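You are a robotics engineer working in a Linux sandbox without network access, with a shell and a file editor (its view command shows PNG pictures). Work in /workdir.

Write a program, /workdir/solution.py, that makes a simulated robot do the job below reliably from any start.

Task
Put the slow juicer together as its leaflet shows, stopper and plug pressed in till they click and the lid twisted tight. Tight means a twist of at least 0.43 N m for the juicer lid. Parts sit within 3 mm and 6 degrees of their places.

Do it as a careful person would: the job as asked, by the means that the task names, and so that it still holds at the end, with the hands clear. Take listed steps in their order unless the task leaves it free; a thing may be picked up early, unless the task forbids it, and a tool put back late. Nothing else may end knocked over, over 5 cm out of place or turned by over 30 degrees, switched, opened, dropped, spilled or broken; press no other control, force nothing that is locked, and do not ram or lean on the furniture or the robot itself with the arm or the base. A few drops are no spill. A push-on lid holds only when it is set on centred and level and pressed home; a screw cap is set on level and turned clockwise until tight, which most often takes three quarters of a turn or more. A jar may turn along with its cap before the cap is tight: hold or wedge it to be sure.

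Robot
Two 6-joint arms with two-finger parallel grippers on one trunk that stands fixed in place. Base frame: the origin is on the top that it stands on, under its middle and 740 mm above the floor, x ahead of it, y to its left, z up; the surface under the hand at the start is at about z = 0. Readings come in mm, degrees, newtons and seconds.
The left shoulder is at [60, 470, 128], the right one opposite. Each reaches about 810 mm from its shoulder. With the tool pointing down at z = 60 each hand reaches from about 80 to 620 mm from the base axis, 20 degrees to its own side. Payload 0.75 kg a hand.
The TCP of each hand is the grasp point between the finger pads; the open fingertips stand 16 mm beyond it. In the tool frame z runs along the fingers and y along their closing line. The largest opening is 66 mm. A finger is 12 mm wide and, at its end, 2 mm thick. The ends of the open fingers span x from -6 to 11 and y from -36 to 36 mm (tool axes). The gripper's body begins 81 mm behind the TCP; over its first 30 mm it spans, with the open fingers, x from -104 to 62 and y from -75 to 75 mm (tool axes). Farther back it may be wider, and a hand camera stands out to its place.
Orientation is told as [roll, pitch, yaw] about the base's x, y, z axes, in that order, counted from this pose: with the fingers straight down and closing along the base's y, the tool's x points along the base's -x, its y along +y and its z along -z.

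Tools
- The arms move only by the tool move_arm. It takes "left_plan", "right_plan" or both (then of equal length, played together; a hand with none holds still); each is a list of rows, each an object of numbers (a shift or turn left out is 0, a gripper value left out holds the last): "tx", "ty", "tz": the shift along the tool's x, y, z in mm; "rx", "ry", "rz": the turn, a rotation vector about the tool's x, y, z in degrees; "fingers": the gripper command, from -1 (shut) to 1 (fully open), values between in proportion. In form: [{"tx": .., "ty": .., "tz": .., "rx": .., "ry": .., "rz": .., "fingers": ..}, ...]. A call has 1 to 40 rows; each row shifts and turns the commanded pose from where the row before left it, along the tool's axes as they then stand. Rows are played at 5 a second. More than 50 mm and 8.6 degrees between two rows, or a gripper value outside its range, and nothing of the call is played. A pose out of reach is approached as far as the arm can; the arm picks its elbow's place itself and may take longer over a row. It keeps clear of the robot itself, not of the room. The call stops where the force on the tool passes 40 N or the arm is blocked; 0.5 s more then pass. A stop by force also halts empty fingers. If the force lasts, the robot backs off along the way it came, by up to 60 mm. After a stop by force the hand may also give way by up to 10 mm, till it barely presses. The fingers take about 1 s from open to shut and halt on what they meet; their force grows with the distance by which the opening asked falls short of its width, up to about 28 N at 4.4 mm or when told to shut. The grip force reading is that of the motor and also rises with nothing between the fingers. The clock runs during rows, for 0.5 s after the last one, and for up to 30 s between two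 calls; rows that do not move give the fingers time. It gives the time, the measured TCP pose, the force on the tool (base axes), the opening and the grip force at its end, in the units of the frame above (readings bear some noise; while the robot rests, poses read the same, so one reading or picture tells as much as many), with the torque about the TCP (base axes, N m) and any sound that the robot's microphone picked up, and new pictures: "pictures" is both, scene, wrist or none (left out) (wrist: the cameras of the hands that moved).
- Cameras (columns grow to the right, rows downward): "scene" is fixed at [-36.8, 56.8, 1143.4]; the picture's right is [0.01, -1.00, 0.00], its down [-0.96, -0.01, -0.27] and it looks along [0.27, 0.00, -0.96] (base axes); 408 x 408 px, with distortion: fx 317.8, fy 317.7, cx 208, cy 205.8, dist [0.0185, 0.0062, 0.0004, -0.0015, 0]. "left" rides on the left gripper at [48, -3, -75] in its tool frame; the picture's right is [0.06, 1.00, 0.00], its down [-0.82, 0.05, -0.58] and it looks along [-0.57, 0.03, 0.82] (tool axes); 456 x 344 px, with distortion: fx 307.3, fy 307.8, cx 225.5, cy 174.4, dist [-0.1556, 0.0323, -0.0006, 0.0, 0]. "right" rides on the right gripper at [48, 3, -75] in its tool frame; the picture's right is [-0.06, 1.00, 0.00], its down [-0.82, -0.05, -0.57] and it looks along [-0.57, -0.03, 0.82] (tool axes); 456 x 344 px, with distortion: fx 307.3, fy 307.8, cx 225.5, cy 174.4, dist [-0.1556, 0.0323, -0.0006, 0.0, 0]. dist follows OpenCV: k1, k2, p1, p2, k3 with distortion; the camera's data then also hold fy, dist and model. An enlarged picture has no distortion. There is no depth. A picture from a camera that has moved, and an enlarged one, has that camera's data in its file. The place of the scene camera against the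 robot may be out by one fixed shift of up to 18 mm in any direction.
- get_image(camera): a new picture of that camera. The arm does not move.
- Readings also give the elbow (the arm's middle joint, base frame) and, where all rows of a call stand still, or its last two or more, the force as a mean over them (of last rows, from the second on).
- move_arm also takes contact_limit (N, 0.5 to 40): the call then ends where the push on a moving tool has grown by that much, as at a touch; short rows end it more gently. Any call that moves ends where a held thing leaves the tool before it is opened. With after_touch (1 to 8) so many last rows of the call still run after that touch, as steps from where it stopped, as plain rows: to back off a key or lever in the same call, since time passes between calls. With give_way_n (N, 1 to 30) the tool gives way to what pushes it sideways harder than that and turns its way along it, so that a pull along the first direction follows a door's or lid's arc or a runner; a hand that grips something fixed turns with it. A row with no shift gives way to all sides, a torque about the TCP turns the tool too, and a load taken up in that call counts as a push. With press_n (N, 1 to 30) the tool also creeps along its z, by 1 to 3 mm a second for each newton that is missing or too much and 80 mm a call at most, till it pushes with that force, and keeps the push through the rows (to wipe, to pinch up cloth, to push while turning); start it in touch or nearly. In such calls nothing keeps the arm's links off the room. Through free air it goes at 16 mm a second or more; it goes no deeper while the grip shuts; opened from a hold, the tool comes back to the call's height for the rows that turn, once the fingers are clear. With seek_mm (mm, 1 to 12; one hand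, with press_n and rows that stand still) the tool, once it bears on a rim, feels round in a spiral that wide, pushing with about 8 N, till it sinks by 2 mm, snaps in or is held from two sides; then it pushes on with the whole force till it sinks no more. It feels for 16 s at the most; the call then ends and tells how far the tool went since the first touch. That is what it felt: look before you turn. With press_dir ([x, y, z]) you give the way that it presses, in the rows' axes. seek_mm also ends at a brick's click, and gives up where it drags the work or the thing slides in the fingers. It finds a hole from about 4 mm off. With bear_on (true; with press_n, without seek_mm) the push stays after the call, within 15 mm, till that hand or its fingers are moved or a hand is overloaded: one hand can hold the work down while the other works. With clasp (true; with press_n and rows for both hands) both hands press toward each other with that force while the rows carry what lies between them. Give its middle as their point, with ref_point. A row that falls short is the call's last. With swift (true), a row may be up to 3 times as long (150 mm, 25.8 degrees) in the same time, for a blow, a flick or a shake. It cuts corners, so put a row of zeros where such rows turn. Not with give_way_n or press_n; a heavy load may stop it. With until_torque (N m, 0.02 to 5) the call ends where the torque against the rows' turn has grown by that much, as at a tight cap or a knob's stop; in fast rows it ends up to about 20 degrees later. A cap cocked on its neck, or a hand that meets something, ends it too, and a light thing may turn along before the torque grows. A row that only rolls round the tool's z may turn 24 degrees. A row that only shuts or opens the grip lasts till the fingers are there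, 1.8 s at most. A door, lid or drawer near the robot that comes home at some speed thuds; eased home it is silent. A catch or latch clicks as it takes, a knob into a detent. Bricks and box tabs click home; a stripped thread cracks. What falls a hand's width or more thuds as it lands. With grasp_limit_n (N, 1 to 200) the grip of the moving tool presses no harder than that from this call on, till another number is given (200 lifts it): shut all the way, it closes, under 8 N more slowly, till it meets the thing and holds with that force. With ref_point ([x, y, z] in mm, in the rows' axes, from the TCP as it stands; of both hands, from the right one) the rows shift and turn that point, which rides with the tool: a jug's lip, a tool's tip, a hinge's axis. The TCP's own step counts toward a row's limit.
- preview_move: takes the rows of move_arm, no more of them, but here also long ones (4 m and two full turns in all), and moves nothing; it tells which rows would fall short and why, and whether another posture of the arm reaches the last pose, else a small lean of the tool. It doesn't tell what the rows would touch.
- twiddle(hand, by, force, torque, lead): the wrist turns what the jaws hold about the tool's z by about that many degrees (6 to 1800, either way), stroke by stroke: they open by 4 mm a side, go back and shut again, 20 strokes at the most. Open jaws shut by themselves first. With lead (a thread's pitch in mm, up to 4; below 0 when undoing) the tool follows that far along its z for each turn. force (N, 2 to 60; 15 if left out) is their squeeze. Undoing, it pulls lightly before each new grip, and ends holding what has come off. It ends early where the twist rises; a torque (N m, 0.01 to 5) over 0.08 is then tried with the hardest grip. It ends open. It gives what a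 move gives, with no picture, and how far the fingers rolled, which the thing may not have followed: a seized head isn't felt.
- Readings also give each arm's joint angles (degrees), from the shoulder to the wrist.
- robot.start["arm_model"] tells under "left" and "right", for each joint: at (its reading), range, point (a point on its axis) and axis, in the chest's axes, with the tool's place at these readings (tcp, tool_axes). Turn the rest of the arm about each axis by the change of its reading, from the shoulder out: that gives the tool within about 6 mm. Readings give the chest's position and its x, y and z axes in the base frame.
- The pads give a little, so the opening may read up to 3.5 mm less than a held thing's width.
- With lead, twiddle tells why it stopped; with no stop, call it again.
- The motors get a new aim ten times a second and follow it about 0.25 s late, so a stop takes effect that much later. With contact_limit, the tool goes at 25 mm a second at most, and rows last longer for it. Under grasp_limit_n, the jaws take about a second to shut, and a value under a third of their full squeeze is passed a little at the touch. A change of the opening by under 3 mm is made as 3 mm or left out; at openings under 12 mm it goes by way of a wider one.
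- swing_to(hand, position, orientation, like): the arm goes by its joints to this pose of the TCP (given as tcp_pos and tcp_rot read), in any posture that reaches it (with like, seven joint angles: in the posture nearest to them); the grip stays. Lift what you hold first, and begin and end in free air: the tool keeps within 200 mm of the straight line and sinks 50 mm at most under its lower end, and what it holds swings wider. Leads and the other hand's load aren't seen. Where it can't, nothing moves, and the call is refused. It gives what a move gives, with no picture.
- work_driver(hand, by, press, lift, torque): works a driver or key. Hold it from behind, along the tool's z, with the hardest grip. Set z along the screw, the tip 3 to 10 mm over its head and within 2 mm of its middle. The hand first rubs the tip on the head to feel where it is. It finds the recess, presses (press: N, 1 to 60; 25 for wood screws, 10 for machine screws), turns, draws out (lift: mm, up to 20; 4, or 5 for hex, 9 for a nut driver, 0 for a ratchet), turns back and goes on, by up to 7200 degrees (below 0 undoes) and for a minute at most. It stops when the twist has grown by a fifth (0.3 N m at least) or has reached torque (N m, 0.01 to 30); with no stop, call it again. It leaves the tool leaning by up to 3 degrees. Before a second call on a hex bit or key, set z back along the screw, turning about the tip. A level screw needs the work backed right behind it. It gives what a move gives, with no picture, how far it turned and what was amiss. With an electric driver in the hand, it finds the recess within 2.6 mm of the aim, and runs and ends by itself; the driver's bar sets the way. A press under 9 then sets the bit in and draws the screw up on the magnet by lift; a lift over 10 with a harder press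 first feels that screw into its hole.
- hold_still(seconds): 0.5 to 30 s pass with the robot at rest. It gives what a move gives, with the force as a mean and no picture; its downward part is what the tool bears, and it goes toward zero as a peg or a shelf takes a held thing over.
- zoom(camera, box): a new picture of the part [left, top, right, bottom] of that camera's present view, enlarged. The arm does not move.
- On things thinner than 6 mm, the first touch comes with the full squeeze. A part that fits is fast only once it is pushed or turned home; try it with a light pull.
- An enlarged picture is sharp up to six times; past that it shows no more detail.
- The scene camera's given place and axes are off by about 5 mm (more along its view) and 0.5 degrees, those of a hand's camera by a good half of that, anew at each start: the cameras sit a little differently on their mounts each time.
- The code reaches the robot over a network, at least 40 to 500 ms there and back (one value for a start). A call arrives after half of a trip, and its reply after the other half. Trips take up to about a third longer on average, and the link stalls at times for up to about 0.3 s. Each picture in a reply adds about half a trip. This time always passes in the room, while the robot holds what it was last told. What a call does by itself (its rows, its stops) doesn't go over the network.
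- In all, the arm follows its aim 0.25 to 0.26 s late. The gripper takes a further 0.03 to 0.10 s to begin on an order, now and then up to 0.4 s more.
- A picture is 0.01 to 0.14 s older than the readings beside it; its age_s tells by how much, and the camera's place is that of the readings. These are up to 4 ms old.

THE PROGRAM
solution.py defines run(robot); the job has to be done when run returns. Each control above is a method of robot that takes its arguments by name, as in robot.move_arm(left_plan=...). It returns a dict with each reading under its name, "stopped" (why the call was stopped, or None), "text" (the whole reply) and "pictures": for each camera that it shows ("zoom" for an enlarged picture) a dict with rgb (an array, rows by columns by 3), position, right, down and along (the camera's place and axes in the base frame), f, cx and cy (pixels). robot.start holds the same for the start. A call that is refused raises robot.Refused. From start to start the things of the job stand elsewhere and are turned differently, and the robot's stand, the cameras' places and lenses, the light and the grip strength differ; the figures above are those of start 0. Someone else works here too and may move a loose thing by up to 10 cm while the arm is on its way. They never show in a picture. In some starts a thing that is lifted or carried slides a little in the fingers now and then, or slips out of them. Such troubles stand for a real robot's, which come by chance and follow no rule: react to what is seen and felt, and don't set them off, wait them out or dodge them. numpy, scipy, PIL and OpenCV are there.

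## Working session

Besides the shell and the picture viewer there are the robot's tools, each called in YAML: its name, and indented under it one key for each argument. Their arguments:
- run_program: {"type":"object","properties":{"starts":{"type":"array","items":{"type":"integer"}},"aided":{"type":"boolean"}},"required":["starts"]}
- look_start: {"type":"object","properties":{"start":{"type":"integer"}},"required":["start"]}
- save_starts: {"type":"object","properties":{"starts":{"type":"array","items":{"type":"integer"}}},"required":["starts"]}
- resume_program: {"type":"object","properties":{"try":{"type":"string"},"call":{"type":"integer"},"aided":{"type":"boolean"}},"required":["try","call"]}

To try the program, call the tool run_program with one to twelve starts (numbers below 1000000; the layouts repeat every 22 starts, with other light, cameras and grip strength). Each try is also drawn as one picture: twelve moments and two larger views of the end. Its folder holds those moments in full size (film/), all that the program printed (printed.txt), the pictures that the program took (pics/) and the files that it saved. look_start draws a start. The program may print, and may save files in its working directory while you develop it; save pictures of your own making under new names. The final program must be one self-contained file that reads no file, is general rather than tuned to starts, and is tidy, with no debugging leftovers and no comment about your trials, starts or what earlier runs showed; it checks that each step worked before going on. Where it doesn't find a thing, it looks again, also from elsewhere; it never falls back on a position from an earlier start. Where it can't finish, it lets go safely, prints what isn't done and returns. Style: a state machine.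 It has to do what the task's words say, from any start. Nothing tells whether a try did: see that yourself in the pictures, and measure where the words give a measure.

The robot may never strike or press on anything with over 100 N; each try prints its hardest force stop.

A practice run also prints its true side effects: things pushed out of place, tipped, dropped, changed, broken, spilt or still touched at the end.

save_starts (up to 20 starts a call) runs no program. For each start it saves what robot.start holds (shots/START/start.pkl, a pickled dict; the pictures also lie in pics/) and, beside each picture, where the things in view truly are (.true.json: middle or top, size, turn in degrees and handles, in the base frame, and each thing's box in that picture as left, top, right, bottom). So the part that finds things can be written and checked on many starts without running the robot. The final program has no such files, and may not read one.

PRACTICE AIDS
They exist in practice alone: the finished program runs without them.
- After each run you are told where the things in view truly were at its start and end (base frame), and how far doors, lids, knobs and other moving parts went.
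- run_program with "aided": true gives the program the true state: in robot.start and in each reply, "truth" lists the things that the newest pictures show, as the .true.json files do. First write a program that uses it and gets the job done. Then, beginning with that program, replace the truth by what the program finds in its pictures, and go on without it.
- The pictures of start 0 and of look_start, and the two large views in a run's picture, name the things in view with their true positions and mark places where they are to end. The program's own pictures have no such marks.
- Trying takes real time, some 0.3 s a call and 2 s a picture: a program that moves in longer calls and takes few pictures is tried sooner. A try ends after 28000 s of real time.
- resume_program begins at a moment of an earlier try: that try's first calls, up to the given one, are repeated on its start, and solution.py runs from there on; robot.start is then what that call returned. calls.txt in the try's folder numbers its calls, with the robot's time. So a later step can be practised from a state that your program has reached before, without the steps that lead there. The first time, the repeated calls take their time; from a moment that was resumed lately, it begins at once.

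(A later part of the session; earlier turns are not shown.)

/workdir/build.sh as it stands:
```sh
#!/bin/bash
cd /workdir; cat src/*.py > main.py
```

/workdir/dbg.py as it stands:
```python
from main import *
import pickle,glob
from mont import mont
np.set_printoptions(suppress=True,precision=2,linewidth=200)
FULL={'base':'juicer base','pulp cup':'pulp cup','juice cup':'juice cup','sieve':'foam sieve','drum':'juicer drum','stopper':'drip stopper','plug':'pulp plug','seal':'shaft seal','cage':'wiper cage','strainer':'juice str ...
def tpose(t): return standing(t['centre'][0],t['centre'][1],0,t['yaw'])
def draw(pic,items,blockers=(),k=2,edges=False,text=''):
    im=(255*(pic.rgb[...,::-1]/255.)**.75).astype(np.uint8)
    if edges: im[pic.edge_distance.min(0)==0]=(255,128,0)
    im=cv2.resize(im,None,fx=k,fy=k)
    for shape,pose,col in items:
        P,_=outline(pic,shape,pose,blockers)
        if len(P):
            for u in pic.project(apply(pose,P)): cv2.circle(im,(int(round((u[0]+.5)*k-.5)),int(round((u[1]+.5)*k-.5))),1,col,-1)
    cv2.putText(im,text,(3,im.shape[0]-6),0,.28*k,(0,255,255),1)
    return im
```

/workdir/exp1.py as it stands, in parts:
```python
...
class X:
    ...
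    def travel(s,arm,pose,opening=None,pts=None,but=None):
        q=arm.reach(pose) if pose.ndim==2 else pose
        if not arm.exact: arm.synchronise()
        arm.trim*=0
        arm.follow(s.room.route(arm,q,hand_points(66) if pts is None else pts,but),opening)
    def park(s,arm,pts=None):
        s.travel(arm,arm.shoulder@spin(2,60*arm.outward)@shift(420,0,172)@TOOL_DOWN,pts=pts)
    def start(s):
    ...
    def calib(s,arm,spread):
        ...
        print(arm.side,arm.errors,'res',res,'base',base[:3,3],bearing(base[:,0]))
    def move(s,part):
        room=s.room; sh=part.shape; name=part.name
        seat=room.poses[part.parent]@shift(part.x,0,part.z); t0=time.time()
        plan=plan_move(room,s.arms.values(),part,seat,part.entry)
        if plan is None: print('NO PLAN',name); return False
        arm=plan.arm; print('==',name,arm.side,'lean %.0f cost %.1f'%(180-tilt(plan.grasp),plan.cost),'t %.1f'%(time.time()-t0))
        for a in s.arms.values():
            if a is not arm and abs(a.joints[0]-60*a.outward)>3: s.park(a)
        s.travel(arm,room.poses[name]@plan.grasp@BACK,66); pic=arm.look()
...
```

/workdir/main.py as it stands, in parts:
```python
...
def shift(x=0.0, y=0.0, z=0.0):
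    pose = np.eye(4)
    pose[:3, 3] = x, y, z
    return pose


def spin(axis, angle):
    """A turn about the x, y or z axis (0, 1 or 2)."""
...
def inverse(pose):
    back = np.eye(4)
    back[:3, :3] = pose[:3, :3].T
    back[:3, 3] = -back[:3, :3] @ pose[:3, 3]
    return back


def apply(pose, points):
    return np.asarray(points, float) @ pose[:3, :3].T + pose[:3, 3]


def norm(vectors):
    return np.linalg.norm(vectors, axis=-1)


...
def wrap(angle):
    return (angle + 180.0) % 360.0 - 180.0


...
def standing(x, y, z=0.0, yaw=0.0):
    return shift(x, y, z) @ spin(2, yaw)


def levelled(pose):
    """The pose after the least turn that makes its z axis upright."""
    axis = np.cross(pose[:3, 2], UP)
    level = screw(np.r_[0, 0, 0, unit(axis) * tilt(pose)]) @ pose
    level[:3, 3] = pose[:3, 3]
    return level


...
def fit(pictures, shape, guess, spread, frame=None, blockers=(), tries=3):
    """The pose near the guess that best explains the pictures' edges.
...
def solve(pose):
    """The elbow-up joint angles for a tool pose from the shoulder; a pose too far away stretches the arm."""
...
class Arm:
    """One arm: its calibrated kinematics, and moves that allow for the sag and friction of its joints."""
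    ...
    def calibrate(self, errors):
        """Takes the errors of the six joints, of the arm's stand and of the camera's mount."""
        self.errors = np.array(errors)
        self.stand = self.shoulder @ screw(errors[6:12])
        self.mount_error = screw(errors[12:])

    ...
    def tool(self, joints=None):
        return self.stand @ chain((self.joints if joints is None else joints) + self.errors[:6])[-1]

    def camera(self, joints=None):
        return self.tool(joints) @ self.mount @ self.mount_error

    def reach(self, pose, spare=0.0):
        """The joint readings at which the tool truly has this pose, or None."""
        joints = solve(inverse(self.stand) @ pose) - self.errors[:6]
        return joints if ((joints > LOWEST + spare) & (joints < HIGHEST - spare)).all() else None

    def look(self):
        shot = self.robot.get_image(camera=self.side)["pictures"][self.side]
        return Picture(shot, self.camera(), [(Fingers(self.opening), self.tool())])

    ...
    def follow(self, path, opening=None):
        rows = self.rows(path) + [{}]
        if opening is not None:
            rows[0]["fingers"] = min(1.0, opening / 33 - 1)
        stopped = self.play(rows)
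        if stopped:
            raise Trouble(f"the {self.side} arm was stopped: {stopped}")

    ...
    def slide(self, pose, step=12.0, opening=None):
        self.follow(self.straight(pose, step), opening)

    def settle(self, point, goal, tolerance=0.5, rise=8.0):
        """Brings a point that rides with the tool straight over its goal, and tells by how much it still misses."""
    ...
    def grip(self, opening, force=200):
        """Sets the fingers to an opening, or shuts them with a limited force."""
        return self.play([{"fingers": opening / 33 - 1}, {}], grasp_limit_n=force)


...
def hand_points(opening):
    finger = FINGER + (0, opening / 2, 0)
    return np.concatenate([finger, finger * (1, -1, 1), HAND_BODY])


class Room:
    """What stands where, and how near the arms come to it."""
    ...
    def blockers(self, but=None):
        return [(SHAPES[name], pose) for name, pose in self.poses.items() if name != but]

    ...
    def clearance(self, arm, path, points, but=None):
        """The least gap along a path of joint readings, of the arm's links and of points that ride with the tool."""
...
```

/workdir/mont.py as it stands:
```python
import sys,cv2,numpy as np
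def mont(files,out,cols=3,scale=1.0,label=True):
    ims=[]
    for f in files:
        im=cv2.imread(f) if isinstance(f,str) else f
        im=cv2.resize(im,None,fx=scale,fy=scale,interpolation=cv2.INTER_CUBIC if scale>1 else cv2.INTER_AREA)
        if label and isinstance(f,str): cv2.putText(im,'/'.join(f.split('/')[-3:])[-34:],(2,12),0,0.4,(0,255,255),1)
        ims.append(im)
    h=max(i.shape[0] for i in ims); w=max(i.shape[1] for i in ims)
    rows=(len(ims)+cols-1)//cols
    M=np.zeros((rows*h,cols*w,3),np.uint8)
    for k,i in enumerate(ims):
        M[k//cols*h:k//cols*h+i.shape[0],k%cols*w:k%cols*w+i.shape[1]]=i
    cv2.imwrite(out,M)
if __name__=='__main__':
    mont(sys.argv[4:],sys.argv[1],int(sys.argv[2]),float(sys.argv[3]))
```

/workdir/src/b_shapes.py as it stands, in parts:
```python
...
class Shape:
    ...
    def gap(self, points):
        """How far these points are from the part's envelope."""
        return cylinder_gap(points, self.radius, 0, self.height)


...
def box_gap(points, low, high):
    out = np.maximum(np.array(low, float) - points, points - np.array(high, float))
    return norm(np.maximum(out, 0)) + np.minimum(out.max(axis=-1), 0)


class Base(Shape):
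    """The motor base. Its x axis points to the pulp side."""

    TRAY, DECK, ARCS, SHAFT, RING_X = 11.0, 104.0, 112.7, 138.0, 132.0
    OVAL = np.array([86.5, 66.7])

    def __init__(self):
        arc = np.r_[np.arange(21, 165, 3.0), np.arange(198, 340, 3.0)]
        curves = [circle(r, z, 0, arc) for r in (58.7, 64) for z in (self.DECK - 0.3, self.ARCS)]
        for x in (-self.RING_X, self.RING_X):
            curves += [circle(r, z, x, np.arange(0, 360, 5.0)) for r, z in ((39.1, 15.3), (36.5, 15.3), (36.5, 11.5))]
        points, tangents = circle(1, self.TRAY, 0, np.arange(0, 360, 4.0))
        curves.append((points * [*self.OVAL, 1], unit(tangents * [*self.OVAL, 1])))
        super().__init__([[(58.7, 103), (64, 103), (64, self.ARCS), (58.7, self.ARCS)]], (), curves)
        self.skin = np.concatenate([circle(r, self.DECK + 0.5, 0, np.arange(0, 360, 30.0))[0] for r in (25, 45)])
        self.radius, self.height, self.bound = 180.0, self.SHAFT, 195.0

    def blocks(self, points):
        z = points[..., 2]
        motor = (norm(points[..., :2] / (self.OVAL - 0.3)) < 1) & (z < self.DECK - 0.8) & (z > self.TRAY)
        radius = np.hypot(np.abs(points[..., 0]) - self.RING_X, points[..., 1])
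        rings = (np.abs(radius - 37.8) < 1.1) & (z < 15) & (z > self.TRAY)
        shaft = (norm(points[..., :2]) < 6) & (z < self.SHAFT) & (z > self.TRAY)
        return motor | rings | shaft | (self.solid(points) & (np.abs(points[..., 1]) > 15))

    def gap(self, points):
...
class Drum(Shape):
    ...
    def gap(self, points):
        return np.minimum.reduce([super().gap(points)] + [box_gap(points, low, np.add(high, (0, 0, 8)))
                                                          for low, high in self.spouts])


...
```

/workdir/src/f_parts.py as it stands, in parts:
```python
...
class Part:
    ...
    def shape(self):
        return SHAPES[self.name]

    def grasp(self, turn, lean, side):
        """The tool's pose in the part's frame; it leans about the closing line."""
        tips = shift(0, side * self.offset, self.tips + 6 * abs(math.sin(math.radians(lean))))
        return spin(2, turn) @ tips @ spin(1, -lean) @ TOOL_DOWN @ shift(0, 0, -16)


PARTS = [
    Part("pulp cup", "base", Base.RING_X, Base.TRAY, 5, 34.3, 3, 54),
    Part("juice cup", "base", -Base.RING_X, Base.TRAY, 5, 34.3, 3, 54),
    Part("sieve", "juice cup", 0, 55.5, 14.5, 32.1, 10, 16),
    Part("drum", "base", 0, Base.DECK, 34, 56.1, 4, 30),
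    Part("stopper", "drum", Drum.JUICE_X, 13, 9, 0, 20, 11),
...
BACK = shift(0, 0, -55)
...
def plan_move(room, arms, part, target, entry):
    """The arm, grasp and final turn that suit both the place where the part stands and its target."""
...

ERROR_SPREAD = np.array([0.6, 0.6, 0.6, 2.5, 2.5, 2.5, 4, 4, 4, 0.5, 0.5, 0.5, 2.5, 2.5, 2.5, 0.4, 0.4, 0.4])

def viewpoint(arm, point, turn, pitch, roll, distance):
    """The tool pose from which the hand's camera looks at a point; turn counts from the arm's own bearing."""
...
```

```bash
cd /workdir/runs/011_start0; head -88 printed.txt | cut -c1-230; cd /workdir; python -c "
from mont import mont; import glob
mont(sorted(glob.glob('runs/011_start0/d*.jpg'))[:25],'tmp/a.png',5,.42)"
```

```text
view 0 0 sup 0.79 seen 0.52 [ 11.62 -14.72   0.22  -4.49   0.22  -7.31]
view 70 15 sup 0.83 seen 0.46 [1.72 7.38 1.06 0.45 0.63 0.24]
view -70 15 sup 0.81 seen 0.47 [-0.66 -2.11  0.2  -0.21  0.92  1.  ]
view 150 35 sup 0.92 seen 0.47 [ 1.54  0.74  0.08  0.18 -0.28  0.01]
view 0 10 sup 0.73 seen 0.46 [-0.26  0.68  0.3   0.09  0.29 -0.27]
view 0 10 sup 0.83 seen 0.45 [-0.12 -0.2  -0.03 -0.16  0.09  0.26]
view -150 45 sup 0.84 seen 0.57 [ 0.35  0.03 -0.29  0.04 -0.11  0.15]
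view 100 30 sup 0.86 seen 0.36 [-0.53  0.87 -0.08  0.19  0.27 -0.41]
view -100 30 sup 0.79 seen 0.47 [-0.43 -0.14  0.09  0.06  0.19  0.17]
view 0 -12 sup 0.82 seen 0.38 [-0.26  0.18  0.25 -0.03  0.12  0.15]
right [ 0.43  0.04 -0.03 -4.31 -1.77 -4.99 -0.74  0.4  -1.76 -0.22 -0.17  0.3  -1.97  0.94  3.86 -0.46  0.11 -0.03] res [5.88 1.6  3.09 0.41 2.07 1.37 2.08 3.04 1.6  1.53] base [330.34 -75.66   0.  ] -90.76469435709497
view 0 0 sup 0.81 seen 0.48 [  4.06 -21.35  -2.29  -1.61  -1.39  -0.25]
view 70 15 sup 0.87 seen 0.44 [-0.94  6.43  1.12  0.43 -0.01  0.11]
view -70 15 sup 0.90 seen 0.48 [ 0.7   0.6   0.82  0.56 -0.31  0.15]
view 150 35 sup 0.86 seen 0.58 [-0.34  0.7  -0.05  0.47  0.18  0.03]
view 0 10 sup 0.81 seen 0.45 [-0.38 -0.66  0.05 -0.25  0.22 -0.27]
view 0 10 sup 0.78 seen 0.44 [ 0.28  0.51  0.41  0.12 -0.17  0.12]
view -150 45 sup 0.91 seen 0.46 [-0.05 -0.11  0.48 -0.04  0.07 -0.  ]
view 100 30 sup 0.85 seen 0.44 [ 0.07  0.44  0.08  0.19 -0.11 -0.03]
view -100 30 sup 0.87 seen 0.35 [ 1.22  0.03 -0.26  0.17 -0.46  0.64]
view 0 -2 sup 0.81 seen 0.33 [ 0.23  0.06 -0.13 -0.   -0.02  0.23]
left [-0.79 -0.16 -0.04  2.46  0.64 -0.87 17.48 -4.48 -0.57 -0.04  0.42 -0.55  1.34  1.11 -3.55  0.09  0.18  0.06] res [1.61 1.04 1.35 1.39 1.65 0.59 1.32 1.86 5.08 1.88] base [330.33 -75.66   0.  ] -90.76017834444677
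== pulp cup right lean 0 cost 0.0 t 0.2
 look sup 0.84 seen 0.63 [ 5.22 -6.28 -0.99]
 settle [-0.4   0.92  2.57] at [-1.75  1.11  0.32]
 grip 2.4 28.0 None [-1.33  0.9   0.93]
  lift sup 0.92 seen 0.24 [ 0.26 -2.5  -0.15  2.15 -0.12 -0.28] tilt 2.1 open 2.1
  hover sup 0.95 seen 0.24 [ 0.01  0.    0.07  0.15  0.12 -0.01] tilt 0.7 open 2.1
 settle [ 0.35 -0.07  0.09]
  dz 1 [0.52 0.83 2.24] [2.8, 0.8, 5.7] []
  dz 0 [0.51 0.84 1.44] [1.9, 1.0, 5.6] []
  dz -6 [ 1.08  1.76 -0.15] [0.0, -0.4, 16.1] []
  seated sup 0.96 seen 0.24 [ 0.01  0.04  0.05 -0.29  0.29 -0.  ] tilt 0.3 open 2.1
 done sup 0.94 seen 0.50 [-0.08  0.73 -0.48] tilt 0.3 seat [ 328.58 -207.64   11.  ]
 truth [320.0, -202.0, 47.0] [12.0, 82.0] 0 -60.0
== juice cup right lean 10 cost 0.3 t 0.2
 look sup 0.93 seen 0.54 [ 7.95 -4.05 -1.83]
 settle [ 0.17  0.86 -0.41] at [-0.14  0.61 -0.73]
 grip 3.6 28.2 None [-0.03  0.71 -0.53]
  lift sup 0.96 seen 0.24 [ 1.84  0.71 -0.9   0.16 -0.05  1.16] tilt 0.2 open 3.6
  hover sup 0.96 seen 0.25 [ 0.12  0.03  0.   -0.61 -0.06  0.1 ] tilt 0.8 open 3.3
 settle [-0.71 -0.79  3.89]
  dz 1 [ 1.84  2.94 -0.62] [7.2, 17.0, 9.4] []
  dz 0 [ 1.81  2.91 -0.62] [2.3, 6.7, 5.8] []
  dz -6 [ 2.24  3.94 -0.78] [7.1, 16.2, 14.4] []
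  seated sup 0.95 seen 0.25 [ 0.2  -0.07  0.03  0.67  1.01  0.08] tilt 0.4 open 3.6
 done sup 0.94 seen 0.51 [-0.15  1.05 -0.72] tilt 0.2 seat [332.08  56.33  11.  ]
 truth [319.0, 63.0, 47.0] [12.0, 82.0] 0 72.0
== sieve left lean 30 cost 7.6 t 1.5
 look sup 0.95 seen 0.61 [11.59 -4.32 -1.76]
 settle [-0.61  0.04 -0.84] at [-1.25 -0.37 -0.16]
 grip 4.8 27.6 None [-1.22 -0.51 -0.42]
  lift sup 0.37 seen 0.35 [ 1.14  0.23  0.86  7.03 -2.3   0.18] tilt 6.9 open 4.5
  hover sup 0.42 seen 0.35 [ 0.43  1.24 -0.48  5.08 -2.21  1.01] tilt 5.9 open 4.5
 settle [ 0.15 -0.11  1.12]
  dz 10.5 [ 0.51 -2.08 10.03] [0.7, -1.6, 4.6] []
  dz 0 [ 0.24 -2.38  1.26] [0.6, -1.5, 4.1] []
  dz -6 [ 2.73 -1.93  1.23] [1.2, -7.1, 14.4] []
  seated sup 0.50 seen 0.35 [ 0.36  0.73 -0.72  5.   -2.18  1.09] tilt 4.4 open 4.5
 done sup 0.97 seen 0.69 [-1.18 -3.06  0.  ] tilt 0.1 seat [331.93  57.38  66.5 ]
 truth [319.0, 60.0, 80.0] [68.0, 92.0] 0 102.0
== drum left lean 10 cost 0.5 t 0.2
 look sup 0.74 seen 0.56 [11.56 -6.79 -1.09]
 settle [-0.01  0.65  0.56] at [-0.35  1.82 -2.54]
 grip 2.4 27.3 None [-0.68  1.19 -2.45]
  lift sup 0.69 seen 0.27 [-1.38  0.45  2.15  0.58  2.57  2.85] tilt 3.3 open 2.4
  hover sup 0.63 seen 0.26 [ 0.6  -0.58 -1.57 -0.82 -2.39  1.41] tilt 2.4 open 2.4
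 settle [-0.01  0.17 -0.63]
  dz 30 [ 0.47 -1.2  29.94] [13.4, -27.0, 5.1] []
  dz 0 [ 0.29 -0.3   4.58] [6.7, -12.9, 1.0] []
  dz -6 [ 0.47 -0.25  3.17] [9.7, -18.0, 7.0] []
  seated sup 0.64 seen 0.26 [ 0.1  -0.06 -0.13  1.32 -0.37  0.24] tilt 1.9 open 2.4
 done sup 0.54 seen 0.48 [-0.61  0.16  2.9 ] tilt 2.1 seat [330.33 -75.66 104.  ]
 truth [319.0, -70.0, 130.0] [105.0, 155.0] 0 -90.0
== stopper left lean 0 cost 1.1 t 0.2
 look sup 0.83 seen 0.62 [12.51 -3.73 -2.03]
 settle [ 0.34 -0.68  1.97] at [0.31 0.32 0.16]
 grip 17.7 28.0 None [0.12 0.1  0.96]
  lift sup 0.74 seen 0.46 [-0.63  0.24  0.97 -0.04  0.54  0.  ] tilt 0.3 open 17.7
  hover sup 0.76 seen 0.49 [ 0.33  0.07 -0.64  0.42 -0.22 -0.  ] tilt 1.1 open 18.0
 settle [-0.09  0.28 -1.96]
  dz 5 [ 0.4  -0.19  6.95] [12.1, -21.6, 6.8] []
  dz 0 [ 0.19 -0.18  4.43] [8.8, -16.6, 4.5] []
  dz -6 [ 0.26 -0.34  0.72] [10.5, -19.4, 6.9] []
  seated sup 0.74 seen 0.50 [ 0.02 -0.02 -0.05 -0.05 -0.23 -0.  ] tilt 1.2 open 18.3
 done sup 0.74 seen 0.62 [ 0.06 -0.24 -0.16] tilt 0.3 seat [331.33   2.48 117.  ]
 truth [320.0, 8.0, 131.0] [120.0, 142.0] 0 59.0
== plug right lean 0 cost 1.8 t 0.4
```

View /workdir/tmp/a.png

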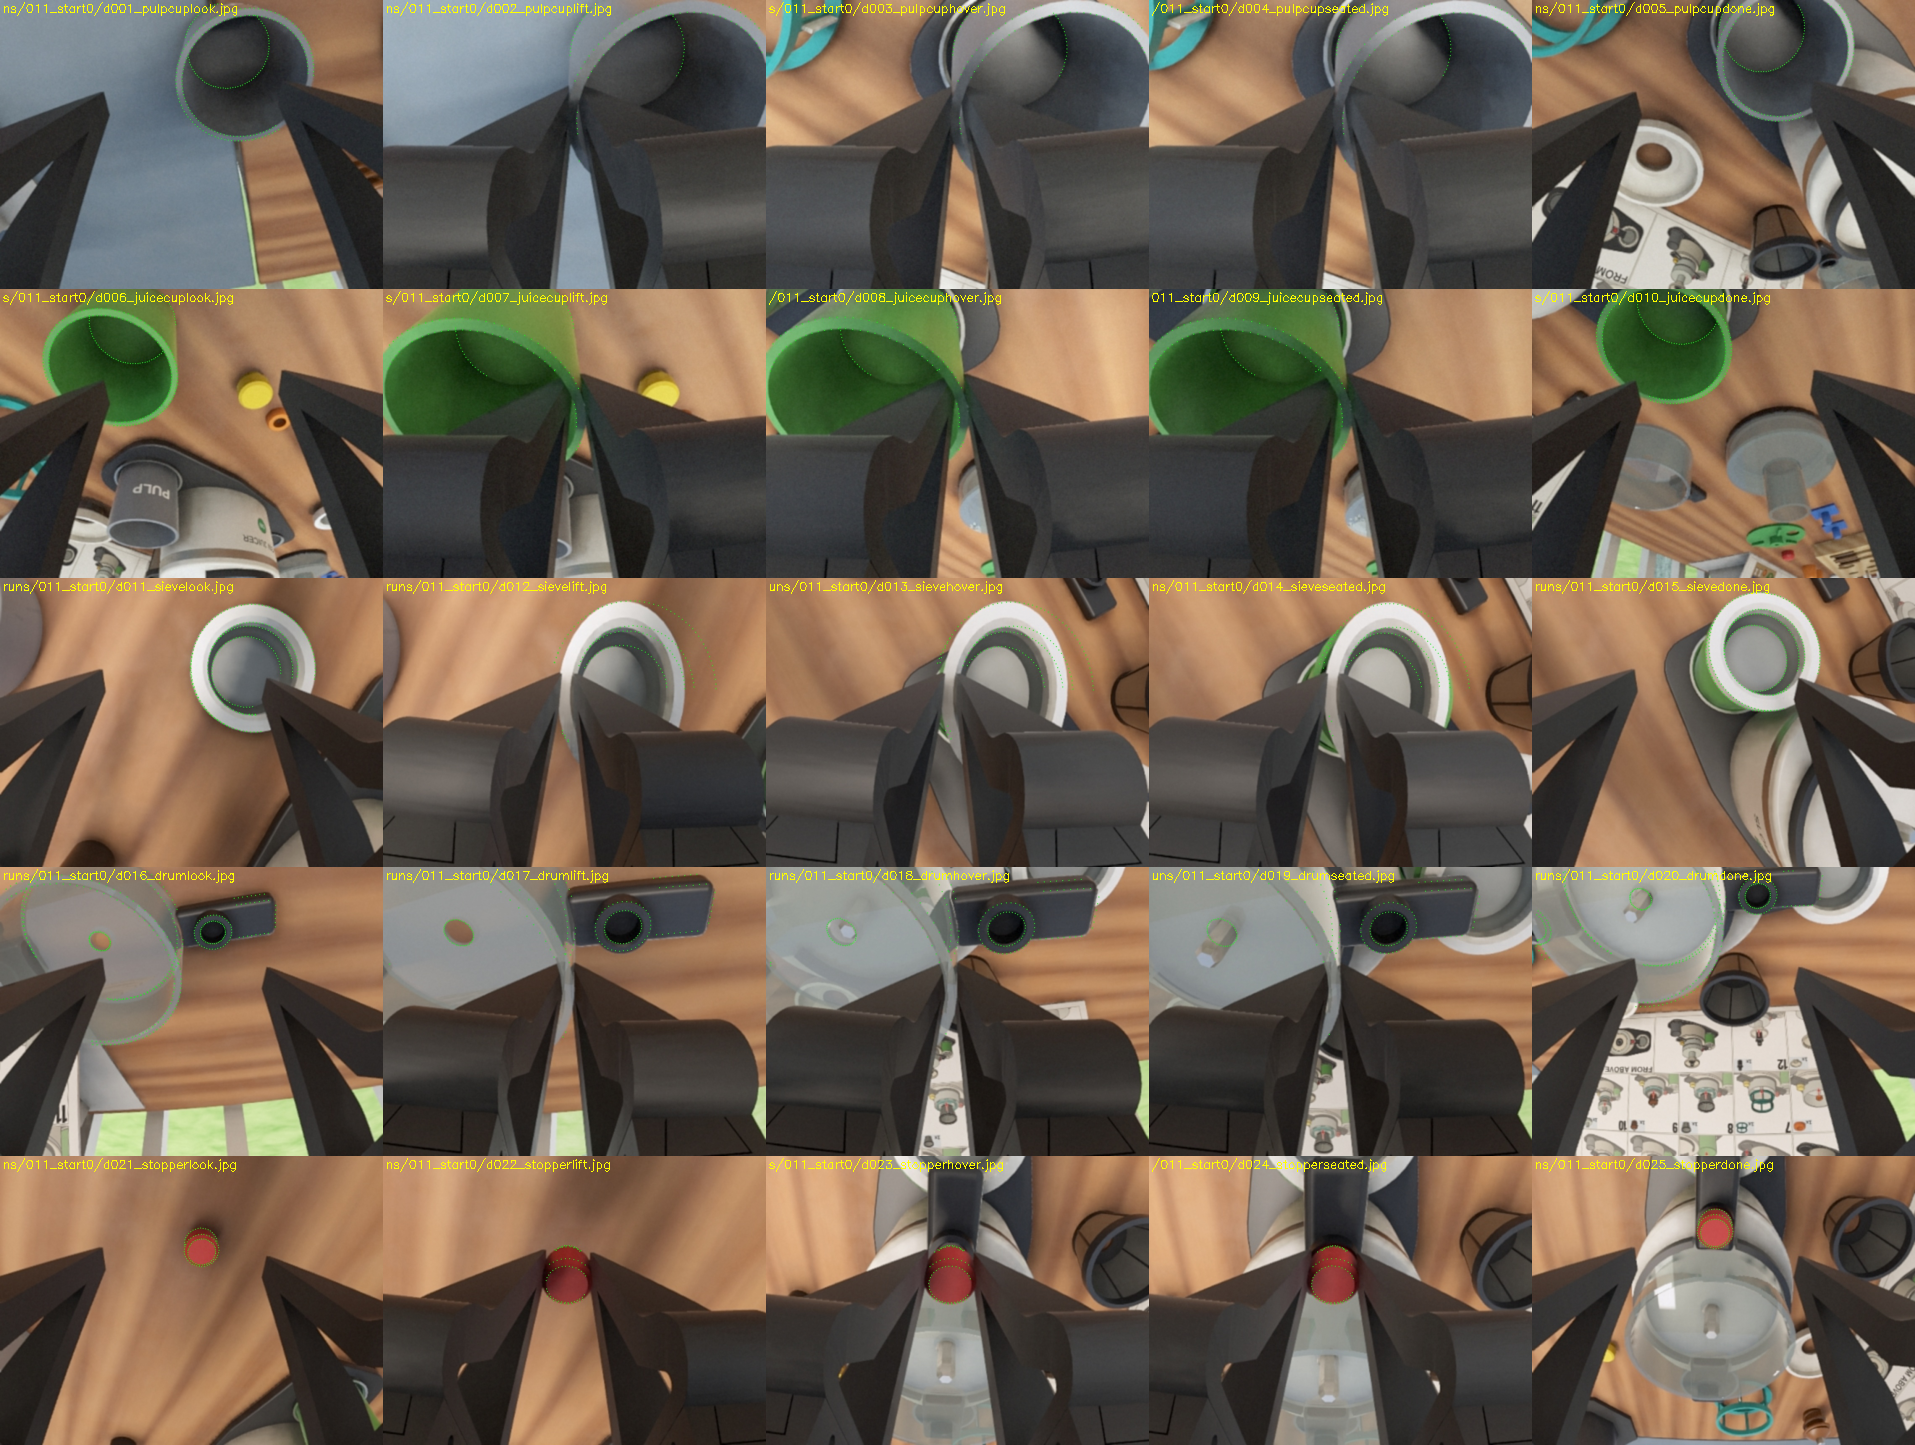

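View /workdir/runs/011_start0/film.png

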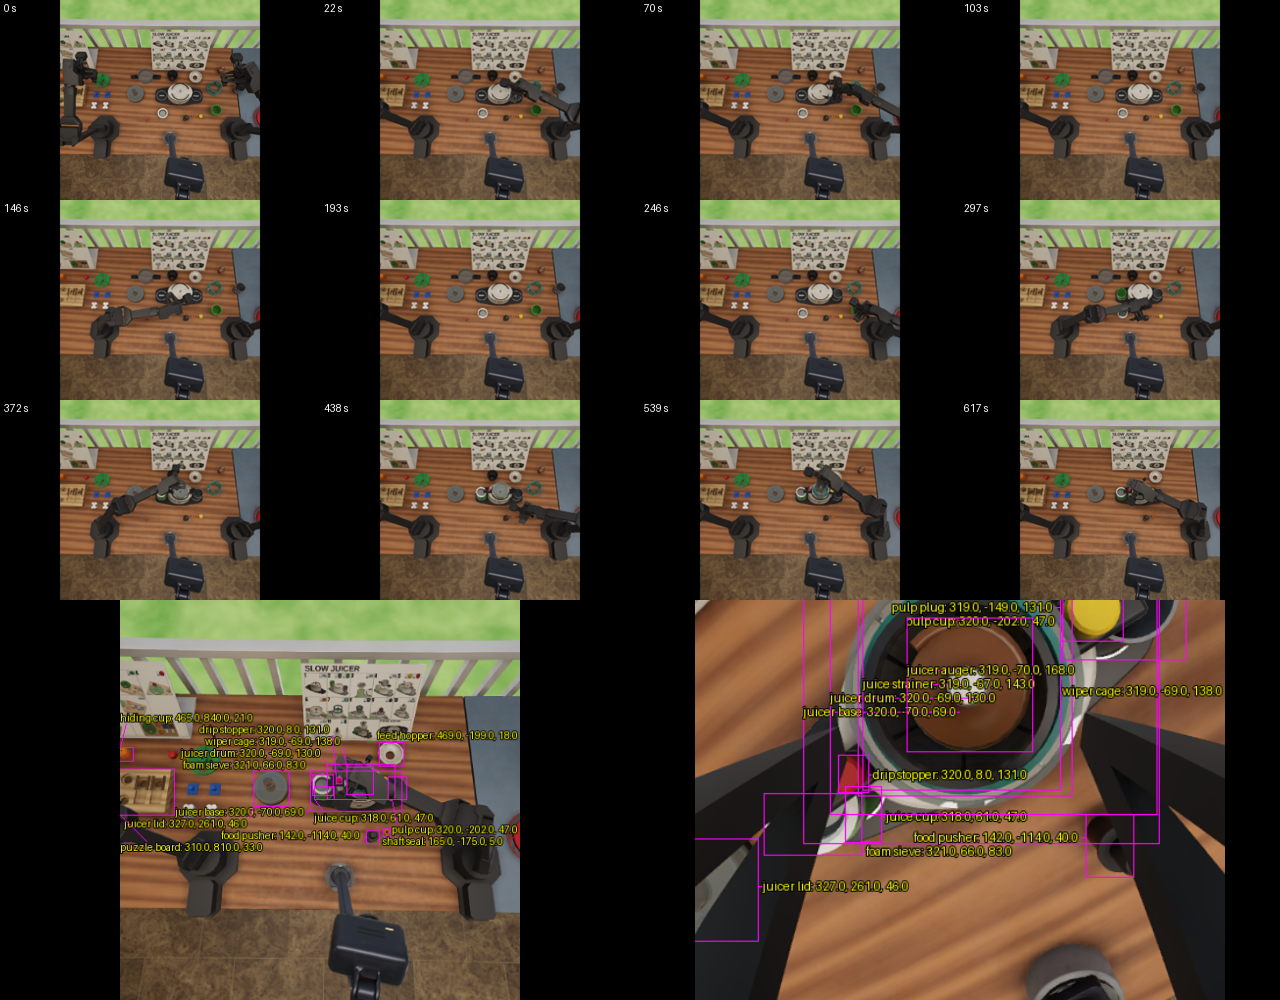

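```bash
cd /workdir
python - <<'EOF'
import re
p='src/b_shapes.py'; s=open(p).read()
s=s.replace("11.0, 104.0, 112.7, 138.0, 132.0","12.0, 105.0, 113.7, 138.0, 132.0").replace("((39.1, 15.3), (36.5, 15.3), (36.5, 11.5))","((39.1, 16.2), (36.5, 16.2), (36.5, 12.4))").replace("(58.7, 103), (64, 103)","(58.7, 104), (64, 104)").replace("(z < 15) &","(z < 16) &")
s=s.replace("""        return np.minimum.reduce([super().gap(points)] + [box_gap(points, low, np.add(high, (0, 0, 8)))
                                                          for low, high in self.spouts])""","""        hollow = np.minimum(54.2 - norm(points[..., :2]), points[..., 2])
        return np.minimum.reduce([np.maximum(super().gap(points), hollow)]
                                 + [box_gap(points, low, np.add(high, (0, 0, 8))) for low, high in self.spouts])""")
open(p,'w').write(s)
p='src/f_parts.py'; s=open(p).read()
s=s.replace("[0.6, 0.6, 0.6, 2.5, 2.5, 2.5, 4, 4, 4,","[0.6, 0.6, 0.6, 3, 3, 3, 8, 8, 4,")
open(p,'w').write(s)
p='exp1.py'; s=open(p).read()
s=s.replace("    def move(s,part):","""    def ready(s):
        import os
        s.start(); key='/workdir/tmp/cal_%s.pkl'%'_'.join('%.0f'%v for v in list(s.robot.start['right_tcp_pos'])+list(s.robot.start['pictures']['scene']['position']))
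        b0=s.room.poses['base']
        if not os.path.exists(key):
            s.calib(s.arms['right'],[.1,.1,.02]); s.park(s.arms['right']); s.calib(s.arms['left'],[.1,.1,.02]); s.park(s.arms['left'])
            c={h:a.errors for h,a in s.arms.items()}; pickle.dump(c,open('cal.pkl','wb')); print('KEY',key)
            try: pickle.dump(c,open(key,'wb'))
            except Exception as e: print(e)
        else: c=pickle.load(open(key,'rb'))
        for h,a in s.arms.items(): a.calibrate(c[h])
    def pick(s,part,plan):
        room=s.room; sh=part.shape; name=part.name; arm=plan.arm
        s.travel(arm,room.poses[name]@plan.grasp@BACK,66); pic=arm.look()
        f=fit([pic],sh,room.poses[name],[4,4,1.5,.5,.5,2 if sh.keyed else 0],blockers=room.blockers(name))
        print(' look',name,'sup %.2f seen %.2f'%(f.support,f.seen),f.pose[:3,3]-room.poses[name][:3,3])
        pose=levelled(f.pose); room.poses[name]=pose; G=pose@plan.grasp; tip=(0,0,16)
        pre=G@shift(0,0,-(sh.height-part.tips)-5); arm.slide(pre,opening=min(66,part.width+18)); m=arm.settle(tip,apply(pre,tip),1.0)
        arm.slide(G,6); st=arm.grip(0,part.squeeze); held=inverse(arm.tool())@pose; print(' grip',arm.opening,arm.reply[arm.side+'_finger_force'],st,apply(G,tip)-apply(arm.tool(),tip))
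        room.poses.pop(name); arm.slide(shift(0,0,30)@G,6); return pose,held
    def move(s,part):""")
open(p,'w').write(s)
EOF
cat > exp2.py <<'EOF'
from exp1 import *
def run(robot):
    x=X(robot); x.ready(); out={}
    for part in PARTS:
        if part.name in ('pulp cup','juice cup','cage'): continue
        if part.name=='sieve': part.tips=10
        show=standing(190,0,170)
        plan=plan_move(x.room,x.arms.values(),part,show,0)
        if plan is None: print('noplan',part.name); continue
        a=plan.arm; b=x.arms['left' if a.side=='right' else 'right']
        pose,held=x.pick(part,plan); pts=np.concatenate([hand_points(part.width),apply(held,part.shape.points[::6])])
        x.travel(a,show@spin(2,plan.yaw)@plan.grasp,pts=pts); V=[]
        for pitch,turn in ((55,0),(85,0)):
            P=viewpoint(b,apply(show,(0,0,part.shape.height/2-5)),turn,pitch,0,150+part.shape.radius); q=solve(inverse(b.stand)@P)-b.errors[:6]
            P0=P@shift(0,0,-40)
            if b.reach(P) is None:
                print('unreach',q); 
            try: x.travel(b,q,66)
            except Trouble as e: print(e); continue
            sh=robot.get_image(camera=b.side)['pictures'][b.side]; z=robot.zoom(camera=b.side,box=[118,64,338,284])['pictures']['zoom']
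            V.append((sh,z,b.camera(),a.tool()@held))
        out[part.name]=V; x.park(b)
        x.travel(a,shift(0,0,30)@pose@plan.grasp,pts=pts); a.slide(pose@plan.grasp,4); a.grip(min(66,part.width+18)); a.slide(pose@plan.grasp@BACK); x.room.poses[part.name]=pose; x.park(a)
    pickle.dump(out,open('side.pkl','wb'))
EOF
cat > solution.py <<'EOF'
import sys; sys.path.insert(0,'/workdir')
from exp2 import run
EOF
./build.sh; python - <<'EOF'
from exp2 import *
d=pickle.load(open('shots/0/start.pkl','rb'))
class R: start=d
room=Room()
for s in ('left','right'):
    b=Arm(R,s)
    for pitch in (55,70,85):
      for z in (170,230):
        P=viewpoint(b,np.array([190,0,z+20.]),0,pitch,0,190); q=solve(inverse(b.stand)@P); print(s,pitch,z,q,room.clearance(b,[q],hand_points(66)))
EOF
```

```text
left 55 170 [-75.72 -20.24 135.72   5.81   9.57  -6.4 ] 88.08994077240746
left 55 230 [-75.72 -24.46 126.93   2.51  22.56  -3.  ] 88.08994077240736
left 70 170 [ -75.83  -14.28  147.27  176.9    23.02 -177.58] 96.47266818627769
left 70 230 [ -75.83  -23.1   140.6   170.78    7.59 -171.3 ] 96.47266818627766
left 85 170 [ -75.83    2.69  151.81  178.5    59.5  -179.35] 78.70027895219006
left 85 230 [ -75.83  -11.49  148.61  178.08   42.14 -178.69] 97.96012343808034
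right 55 170 [ 75.37 -20.23 135.99  -4.25   9.27   4.67] 89.4577227705931
right 55 230 [ 75.37 -24.52 127.22  -1.8   22.31   2.15] 89.4577227705931
right 70 170 [  75.45  -14.07  147.44 -177.83   23.38  178.32] 97.53572036249255
right 70 230 [  75.45  -23.    140.82 -173.71    7.87  174.08] 97.53572036249263
right 85 170 [  75.45    3.07  151.82 -178.95   59.89  179.55] 77.31555772331188
right 85 230 [  75.45  -11.18  148.7  -178.65   42.52  179.09] 98.74396552163866
```

```bash
cd /workdir; python - <<'EOF'
s=open('exp2.py').read()
s=s.replace("show=standing(190,0,170)","show=standing(200,-130 if x.room.poses[part.name][1,3]<0 else 130,260)").replace("((55,0),(85,0))","((55,0),(80,0))").replace("150+part.shape.radius","110+1.3*part.shape.radius")
open('exp2.py','w').write(s)
from exp2 import *
d=pickle.load(open('shots/0/start.pkl','rb'))
class R: start=d
room=Room()
b=Arm(R,'left')
for pitch in (55,80):
  for dist in (120,190):
        P=viewpoint(b,np.array([200,-130,280.]),0,pitch,0,dist); q=solve(inverse(b.stand)@P); print(pitch,q,room.clearance(b,[q],hand_points(66)))
EOF
```

```text
55 [-77.16  12.23  81.05   0.45  31.71  -0.55] 63.66519751204942
55 [-77.61  -1.11  98.37   1.32  27.74  -1.59] 49.0848755440509
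80 [ -77.18   10.76  101.34  178.54   12.1  -178.62] 63.9166206748539
80 [ -77.66    2.56  118.78  177.84   21.35 -178.13] 48.978092112925246
```

```bash
cd /workdir; python - <<'EOF'
s=open('exp2.py').read()
s=s.replace("""            P0=P@shift(0,0,-40)
            if b.reach(P) is None:
                print('unreach',q); 
            try: x.travel(b,q,66)
            except Trouble as e: print(e); continue
""","""            if pitch==55: x.travel(b,q,66); q0=q
            else: q=flip(solve(inverse(b.stand)@P))-b.errors[:6]; b.follow(np.linspace(q0,q,8)); b.joints=flip(b.joints)
""").replace("out[part.name]=V;","b.follow(np.linspace(q,q0,8)); out[part.name]=V;").replace("def run(","def flip(q): return wrap(q*[1,1,1,1,-1,1]+[0,0,0,180,0,180]) if abs(q[3])>90 else q\ndef run(")
open('exp2.py','w').write(s)
EOF
```

```text
(no output)
```

run_program:
  starts: [0]
  aided: true

```text
start 0: the program crashed; ended at 352 s after 109 calls; force stops 0; side effects: sj stopper is still touched; picture: runs/012_start0/film.png
truly, at the start (base frame, mm): juicer base middle [320.0, -70.0, 69.0], turned -90.0 degrees; juice cup middle [201.0, -329.0, 35.0], turned 66.0 degrees; pulp cup middle [373.0, -517.0, 35.0], turned -116.0 degrees; foam sieve middle [182.0, 53.0, 12.0], turned 157.0 degrees; juicer drum middle [475.0, 190.0, 25.0], turned -90.0 degrees; shaft seal middle [165.0, -175.0, 5.0], turned 178.0 degrees; wiper cage middle [381.0, -342.0, 28.0], turned -76.0 degrees; juice strainer middle [469.0, -19.0, 33.0], turned -74.0 degrees; juicer auger middle [530.0, -404.0, 35.0], turned 69.0 degrees; feed hopper middle [469.0, -199.0, 18.0], turned -90.0 degrees; food pusher middle [142.0, -114.0, 40.0], turned 36.0 degrees; drip stopper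 middle [136.0, 168.0, 11.0], turned 76.0 degrees; pulp plug middle [163.0, -227.0, 11.0], turned 69.0 degrees; juicer lid middle [327.0, 261.0, 46.0], turned -6.0 degrees; puzzle slider middle [325.0, 480.0, 14.0], turned -90.0 degrees; locking bone middle [235.0, 480.0, 11.0], turned -90.0 degrees
truly, at the end (base frame, mm): juicer base middle [320.0, -70.0, 69.0], turned -90.0 degrees; juice cup middle [201.0, -329.0, 35.0], turned 66.0 degrees; pulp cup middle [373.0, -517.0, 35.0], turned -116.0 degrees; foam sieve middle [177.0, 55.0, 12.0], turned 171.0 degrees; juicer drum middle [474.0, 196.0, 25.0], turned -92.0 degrees; shaft seal middle [165.0, -175.0, 5.0], turned 178.0 degrees; wiper cage middle [381.0, -342.0, 28.0], turned -76.0 degrees; juice strainer middle [469.0, -19.0, 33.0], turned -74.0 degrees; juicer auger middle [530.0, -404.0, 35.0], turned 69.0 degrees; feed hopper middle [469.0, -199.0, 18.0], turned -90.0 degrees; food pusher middle [142.0, -114.0, 40.0], turned 36.0 degrees; drip stopper middle [194.0, 130.0, 273.0], turned 88.0 degrees; pulp plug middle [163.0, -227.0, 11.0], turned 69.0 degrees; juicer lid middle [327.0, 261.0, 46.0], turned -6.0 degrees; juicer leaflet middle [634.0, -70.0, 133.0], turned -90.0 degrees; locking bone middle [235.0, 480.0, 11.0], turned -90.0 degrees
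00 30 sup 0.84 seen 0.36 [ 0.02  0.31  0.1   0.15 -0.01  0.08]
view -100 30 sup 0.83 seen 0.46 [-0.42 -0.02  0.03  0.06  0.05  0.01]
view 0 -12 sup 0.82 seen 0.37 [ 0.03 -0.34 -0.09 -0.05  0.07  0.1 ]
right [ 0.85 -0.05 -0.09 -4.33 -1.68 -5.04 -6.2   2.99 -1.97 -0.21 -0.07  0.59 -1.8   1.06  3.45 -0.5   0.04 -0.04] res [1.39 1.41 0.87 1.14 0.76 1.   1.12 1.59 1.06 1.28] base [320. -70.   0.] -90.00058420079239
view 0 0 sup 0.81 seen 0.51 [  9.67 -11.84  -3.62  -1.74  -1.36  -0.89]
view 70 15 sup 0.86 seen 0.44 [ 0.04  4.87  0.78  0.37 -0.01  0.08]
view -70 15 sup 0.90 seen 0.49 [ 1.98  0.71  0.91  0.11 -0.36 -0.05]
view 150 35 sup 0.85 seen 0.58 [-0.09  0.06 -0.09  0.01  0.04 -0.16]
view 0 10 sup 0.80 seen 0.45 [-0.26  0.03 -0.22 -0.04 -0.01 -0.16]
view 0 10 sup 0.82 seen 0.44 [ 0.05  0.29  0.42  0.09 -0.03  0.99]
view -150 45 sup 0.90 seen 0.47 [-0.22  0.48  0.44  0.03  0.07  0.04]
view 100 30 sup 0.86 seen 0.44 [ 0.23 -0.1   0.03  0.08 -0.12 -0.24]
view -100 30 sup 0.90 seen 0.35 [ 0.04  0.24 -0.12  0.1   0.03 -0.2 ]
view 0 -2 sup 0.78 seen 0.32 [0.1  0.82 0.08 0.08 0.02 0.28]
left [-0.47 -0.29 -0.24  2.41  0.81 -1.1   2.03 -1.29 -0.38  0.16  0.38 -0.33  1.18  1.31 -3.71  0.09  0.12  0.03] res [2.25 1.01 0.74 1.76 1.   5.73 1.68 1.67 2.2  2.46] base [320. -70.   0.] -89.99997766557073
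KEY /workdir/tmp/cal_278_-312_364_-37_57_1143.pkl
 look sieve sup 0.92 seen 0.67 [-0.42 -0.8  -0.47]
 grip 10.5 27.8 None [-0.05  0.12  0.68]
 look drum sup 0.68 seen 0.49 [ 0.19 -0.41 -1.03]
 grip 3.6 27.5 None [-0.65  1.15 -2.12]
 look stopper sup 0.94 seen 0.62 [ 0.07 -0.58 -0.81]
 grip 17.7 28.1 None [-0.12 -1.03 -0.48]
Traceback (most recent call last):
  File "/workdir/exp2.py", line 16, in run
    if pitch==55: x.travel(b,q,66); q0=q
                  ~~~~~~~~^^^^^^^^
  File "/workdir/exp1.py", line 16, in travel
    arm.follow(s.room.route(arm,q,hand_points(66) if pts is None else pts,but),opening)
    ~~~~~~~~~~^^^^^^^^^^^^^^^^^^^^^^^^^^^^^^^^^^^^^^^^^^^^^^^^^^^^^^^^^^^^^^^^^^^^^^^^^
  File "/workdir/main.py", line 627, in follow
    raise Trouble(f"the {self.side} arm was stopped: {stopped}")
main.Trouble: the right arm was stopped: stopped in row 40 (right hand): the arm was blocked (hand on the other arm); the commanded pose is now the measured one
```

```bash
cd /workdir; ls tmp/cal_*
sed -i 's/110+1.3\*part.shape.radius/205+0.5*part.shape.radius/; s/box=\[118,64,338,284\]/box=[228-w,174-w,228+w,174+w]/; s/V=\[\]$/V=[]; w=int(min(165,25+2.0*max(part.shape.radius,part.shape.height*.6)))/' exp2.py
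sed -i "s/out\[part.name\]=V; x.park(b)/out[part.name]=V; pickle.dump(out,open('side.pkl','wb')); x.park(b)/" exp2.py; cat exp2.py
```

```text
tmp/cal_278_-312_364_-37_57_1143.pkl
from exp1 import *
def flip(q): return wrap(q*[1,1,1,1,-1,1]+[0,0,0,180,0,180]) if abs(q[3])>90 else q
def run(robot):
    x=X(robot); x.ready(); out={}
    for part in PARTS:
        if part.name in ('pulp cup','juice cup','cage'): continue
        if part.name=='sieve': part.tips=10
        show=standing(200,-130 if x.room.poses[part.name][1,3]<0 else 130,260)
        plan=plan_move(x.room,x.arms.values(),part,show,0)
        if plan is None: print('noplan',part.name); continue
        a=plan.arm; b=x.arms['left' if a.side=='right' else 'right']
        pose,held=x.pick(part,plan); pts=np.concatenate([hand_points(part.width),apply(held,part.shape.points[::6])])
        x.travel(a,show@spin(2,plan.yaw)@plan.grasp,pts=pts); V=[]; w=int(min(165,25+2.0*max(part.shape.radius,part.shape.height*.6)))
        for pitch,turn in ((55,0),(80,0)):
            P=viewpoint(b,apply(show,(0,0,part.shape.height/2-5)),turn,pitch,0,205+0.5*part.shape.radius); q=solve(inverse(b.stand)@P)-b.errors[:6]
            if pitch==55: x.travel(b,q,66); q0=q
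            else: q=flip(solve(inverse(b.stand)@P))-b.errors[:6]; b.follow(np.linspace(q0,q,8)); b.joints=flip(b.joints)
            sh=robot.get_image(camera=b.side)['pictures'][b.side]; z=robot.zoom(camera=b.side,box=[228-w,174-w,228+w,174+w])['pictures']['zoom']
            V.append((sh,z,b.camera(),a.tool()@held))
        b.follow(np.linspace(q,q0,8)); out[part.name]=V; pickle.dump(out,open('side.pkl','wb')); x.park(b)
        x.travel(a,shift(0,0,30)@pose@plan.grasp,pts=pts); a.slide(pose@plan.grasp,4); a.grip(min(66,part.width+18)); a.slide(pose@plan.grasp@BACK); x.room.poses[part.name]=pose; x.park(a)
    pickle.dump(out,open('side.pkl','wb'))
```

run_program:
  starts: [0]
  aided: true

```text
start 0: the program crashed; ended at 410 s after 152 calls; force stops 0; side effects: none; picture: runs/013_start0/film.png
truly, at the start (base frame, mm): juicer base middle [320.0, -70.0, 69.0], turned -90.0 degrees; juice cup middle [201.0, -329.0, 35.0], turned 66.0 degrees; pulp cup middle [373.0, -517.0, 35.0], turned -116.0 degrees; foam sieve middle [182.0, 53.0, 12.0], turned 157.0 degrees; juicer drum middle [475.0, 190.0, 25.0], turned -90.0 degrees; shaft seal middle [165.0, -175.0, 5.0], turned 178.0 degrees; wiper cage middle [381.0, -342.0, 28.0], turned -76.0 degrees; juice strainer middle [469.0, -19.0, 33.0], turned -74.0 degrees; juicer auger middle [530.0, -404.0, 35.0], turned 69.0 degrees; feed hopper middle [469.0, -199.0, 18.0], turned -90.0 degrees; food pusher middle [142.0, -114.0, 40.0], turned 36.0 degrees; drip stopper middle [136.0, 168.0, 11.0], turned 76.0 degrees; pulp plug middle [163.0, -227.0, 11.0], turned 69.0 degrees; juicer lid middle [327.0, 261.0, 46.0], turned -6.0 degrees; puzzle slider middle [325.0, 480.0, 14.0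], turned -90.0 degrees; locking bone middle [235.0, 480.0, 11.0], turned -90.0 degrees
truly, at the end (base frame, mm): juicer base middle [320.0, -70.0, 69.0], turned -90.0 degrees; juice cup middle [201.0, -329.0, 35.0], turned 66.0 degrees; pulp cup middle [373.0, -517.0, 35.0], turned -116.0 degrees; foam sieve middle [180.0, 56.0, 12.0], turned 168.0 degrees; juicer drum middle [476.0, 199.0, 25.0], turned -101.0 degrees; shaft seal middle [162.0, -174.0, 5.0], turned 179.0 degrees; wiper cage middle [381.0, -342.0, 28.0], turned -76.0 degrees; juice strainer middle [464.0, -21.0, 33.0], turned -64.0 degrees; juicer auger middle [561.0, -325.0, 26.0], turned 92.0 degrees; feed hopper middle [469.0, -199.0, 18.0], turned -90.0 degrees; food pusher middle [142.0, -114.0, 40.0], turned 36.0 degrees; drip stopper middle [135.0, 173.0, 11.0], turned 75.0 degrees; pulp plug middle [162.0, -229.0, 11.0], turned 69.0 degrees; juicer lid middle [327.0, 261.0, 46.0], turned -6.0 degrees; puzzle board middle [310.0, 810.0, 33.0], turned -90.0 degrees; juicer leaflet middle [634.0, -69.0, 133.0], turned -90.0 degrees
 look sieve sup 0.93 seen 0.67 [-0.39 -0.83 -0.34]
 grip 10.2 27.4 None [0.25 0.   0.44]
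 look drum sup 0.70 seen 0.50 [ 0.46 -0.33 -0.86]
 grip 3.6 27.6 None [0.22 0.62 3.45]
 look stopper sup 0.89 seen 0.62 [-0.18 -0.56 -1.19]
 grip 17.7 28.3 None [-0.91  1.03 -1.8 ]
 look plug sup 0.81 seen 0.61 [ 0.29  0.99 -1.82]
 grip 25.5 27.4 None [ 0.51 -0.51  1.39]
 look seal sup 0.83 seen 0.74 [-0.35  0.67 -1.62]
 grip 21.0 5.1 None [-1.46  0.65  1.16]
 look strainer sup 0.92 seen 0.48 [ 0.18  0.3  -0.58]
 grip 3.3 28.2 None [0.16 0.49 0.54]
 look auger sup 0.84 seen 0.68 [ 0.53  0.18 -1.14]
 grip 12.9 28.1 None [-1.19 -0.09  0.26]
Traceback (most recent call last):
  File "/workdir/exp2.py", line 13, in run
    x.travel(a,show@spin(2,plan.yaw)@plan.grasp,pts=pts); V=[]; w=int(min(165,25+2.0*max(part.shape.radius,part.shape.height*.6)))
    ~~~~~~~~^^^^^^^^^^^^^^^^^^^^^^^^^^^^^^^^^^^^^^^^^^^^
  File "/workdir/exp1.py", line 16, in travel
    arm.follow(s.room.route(arm,q,hand_points(66) if pts is None else pts,but),opening)
    ~~~~~~~~~~^^^^^^^^^^^^^^^^^^^^^^^^^^^^^^^^^^^^^^^^^^^^^^^^^^^^^^^^^^^^^^^^^^^^^^^^^
  File "/workdir/main.py", line 627, in follow
    raise Trouble(f"the {self.side} arm was stopped: {stopped}")
main.Trouble: the right arm was stopped: stopped in row 7 (right hand): the held thing left the tool; the commanded pose is now the measured one
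```

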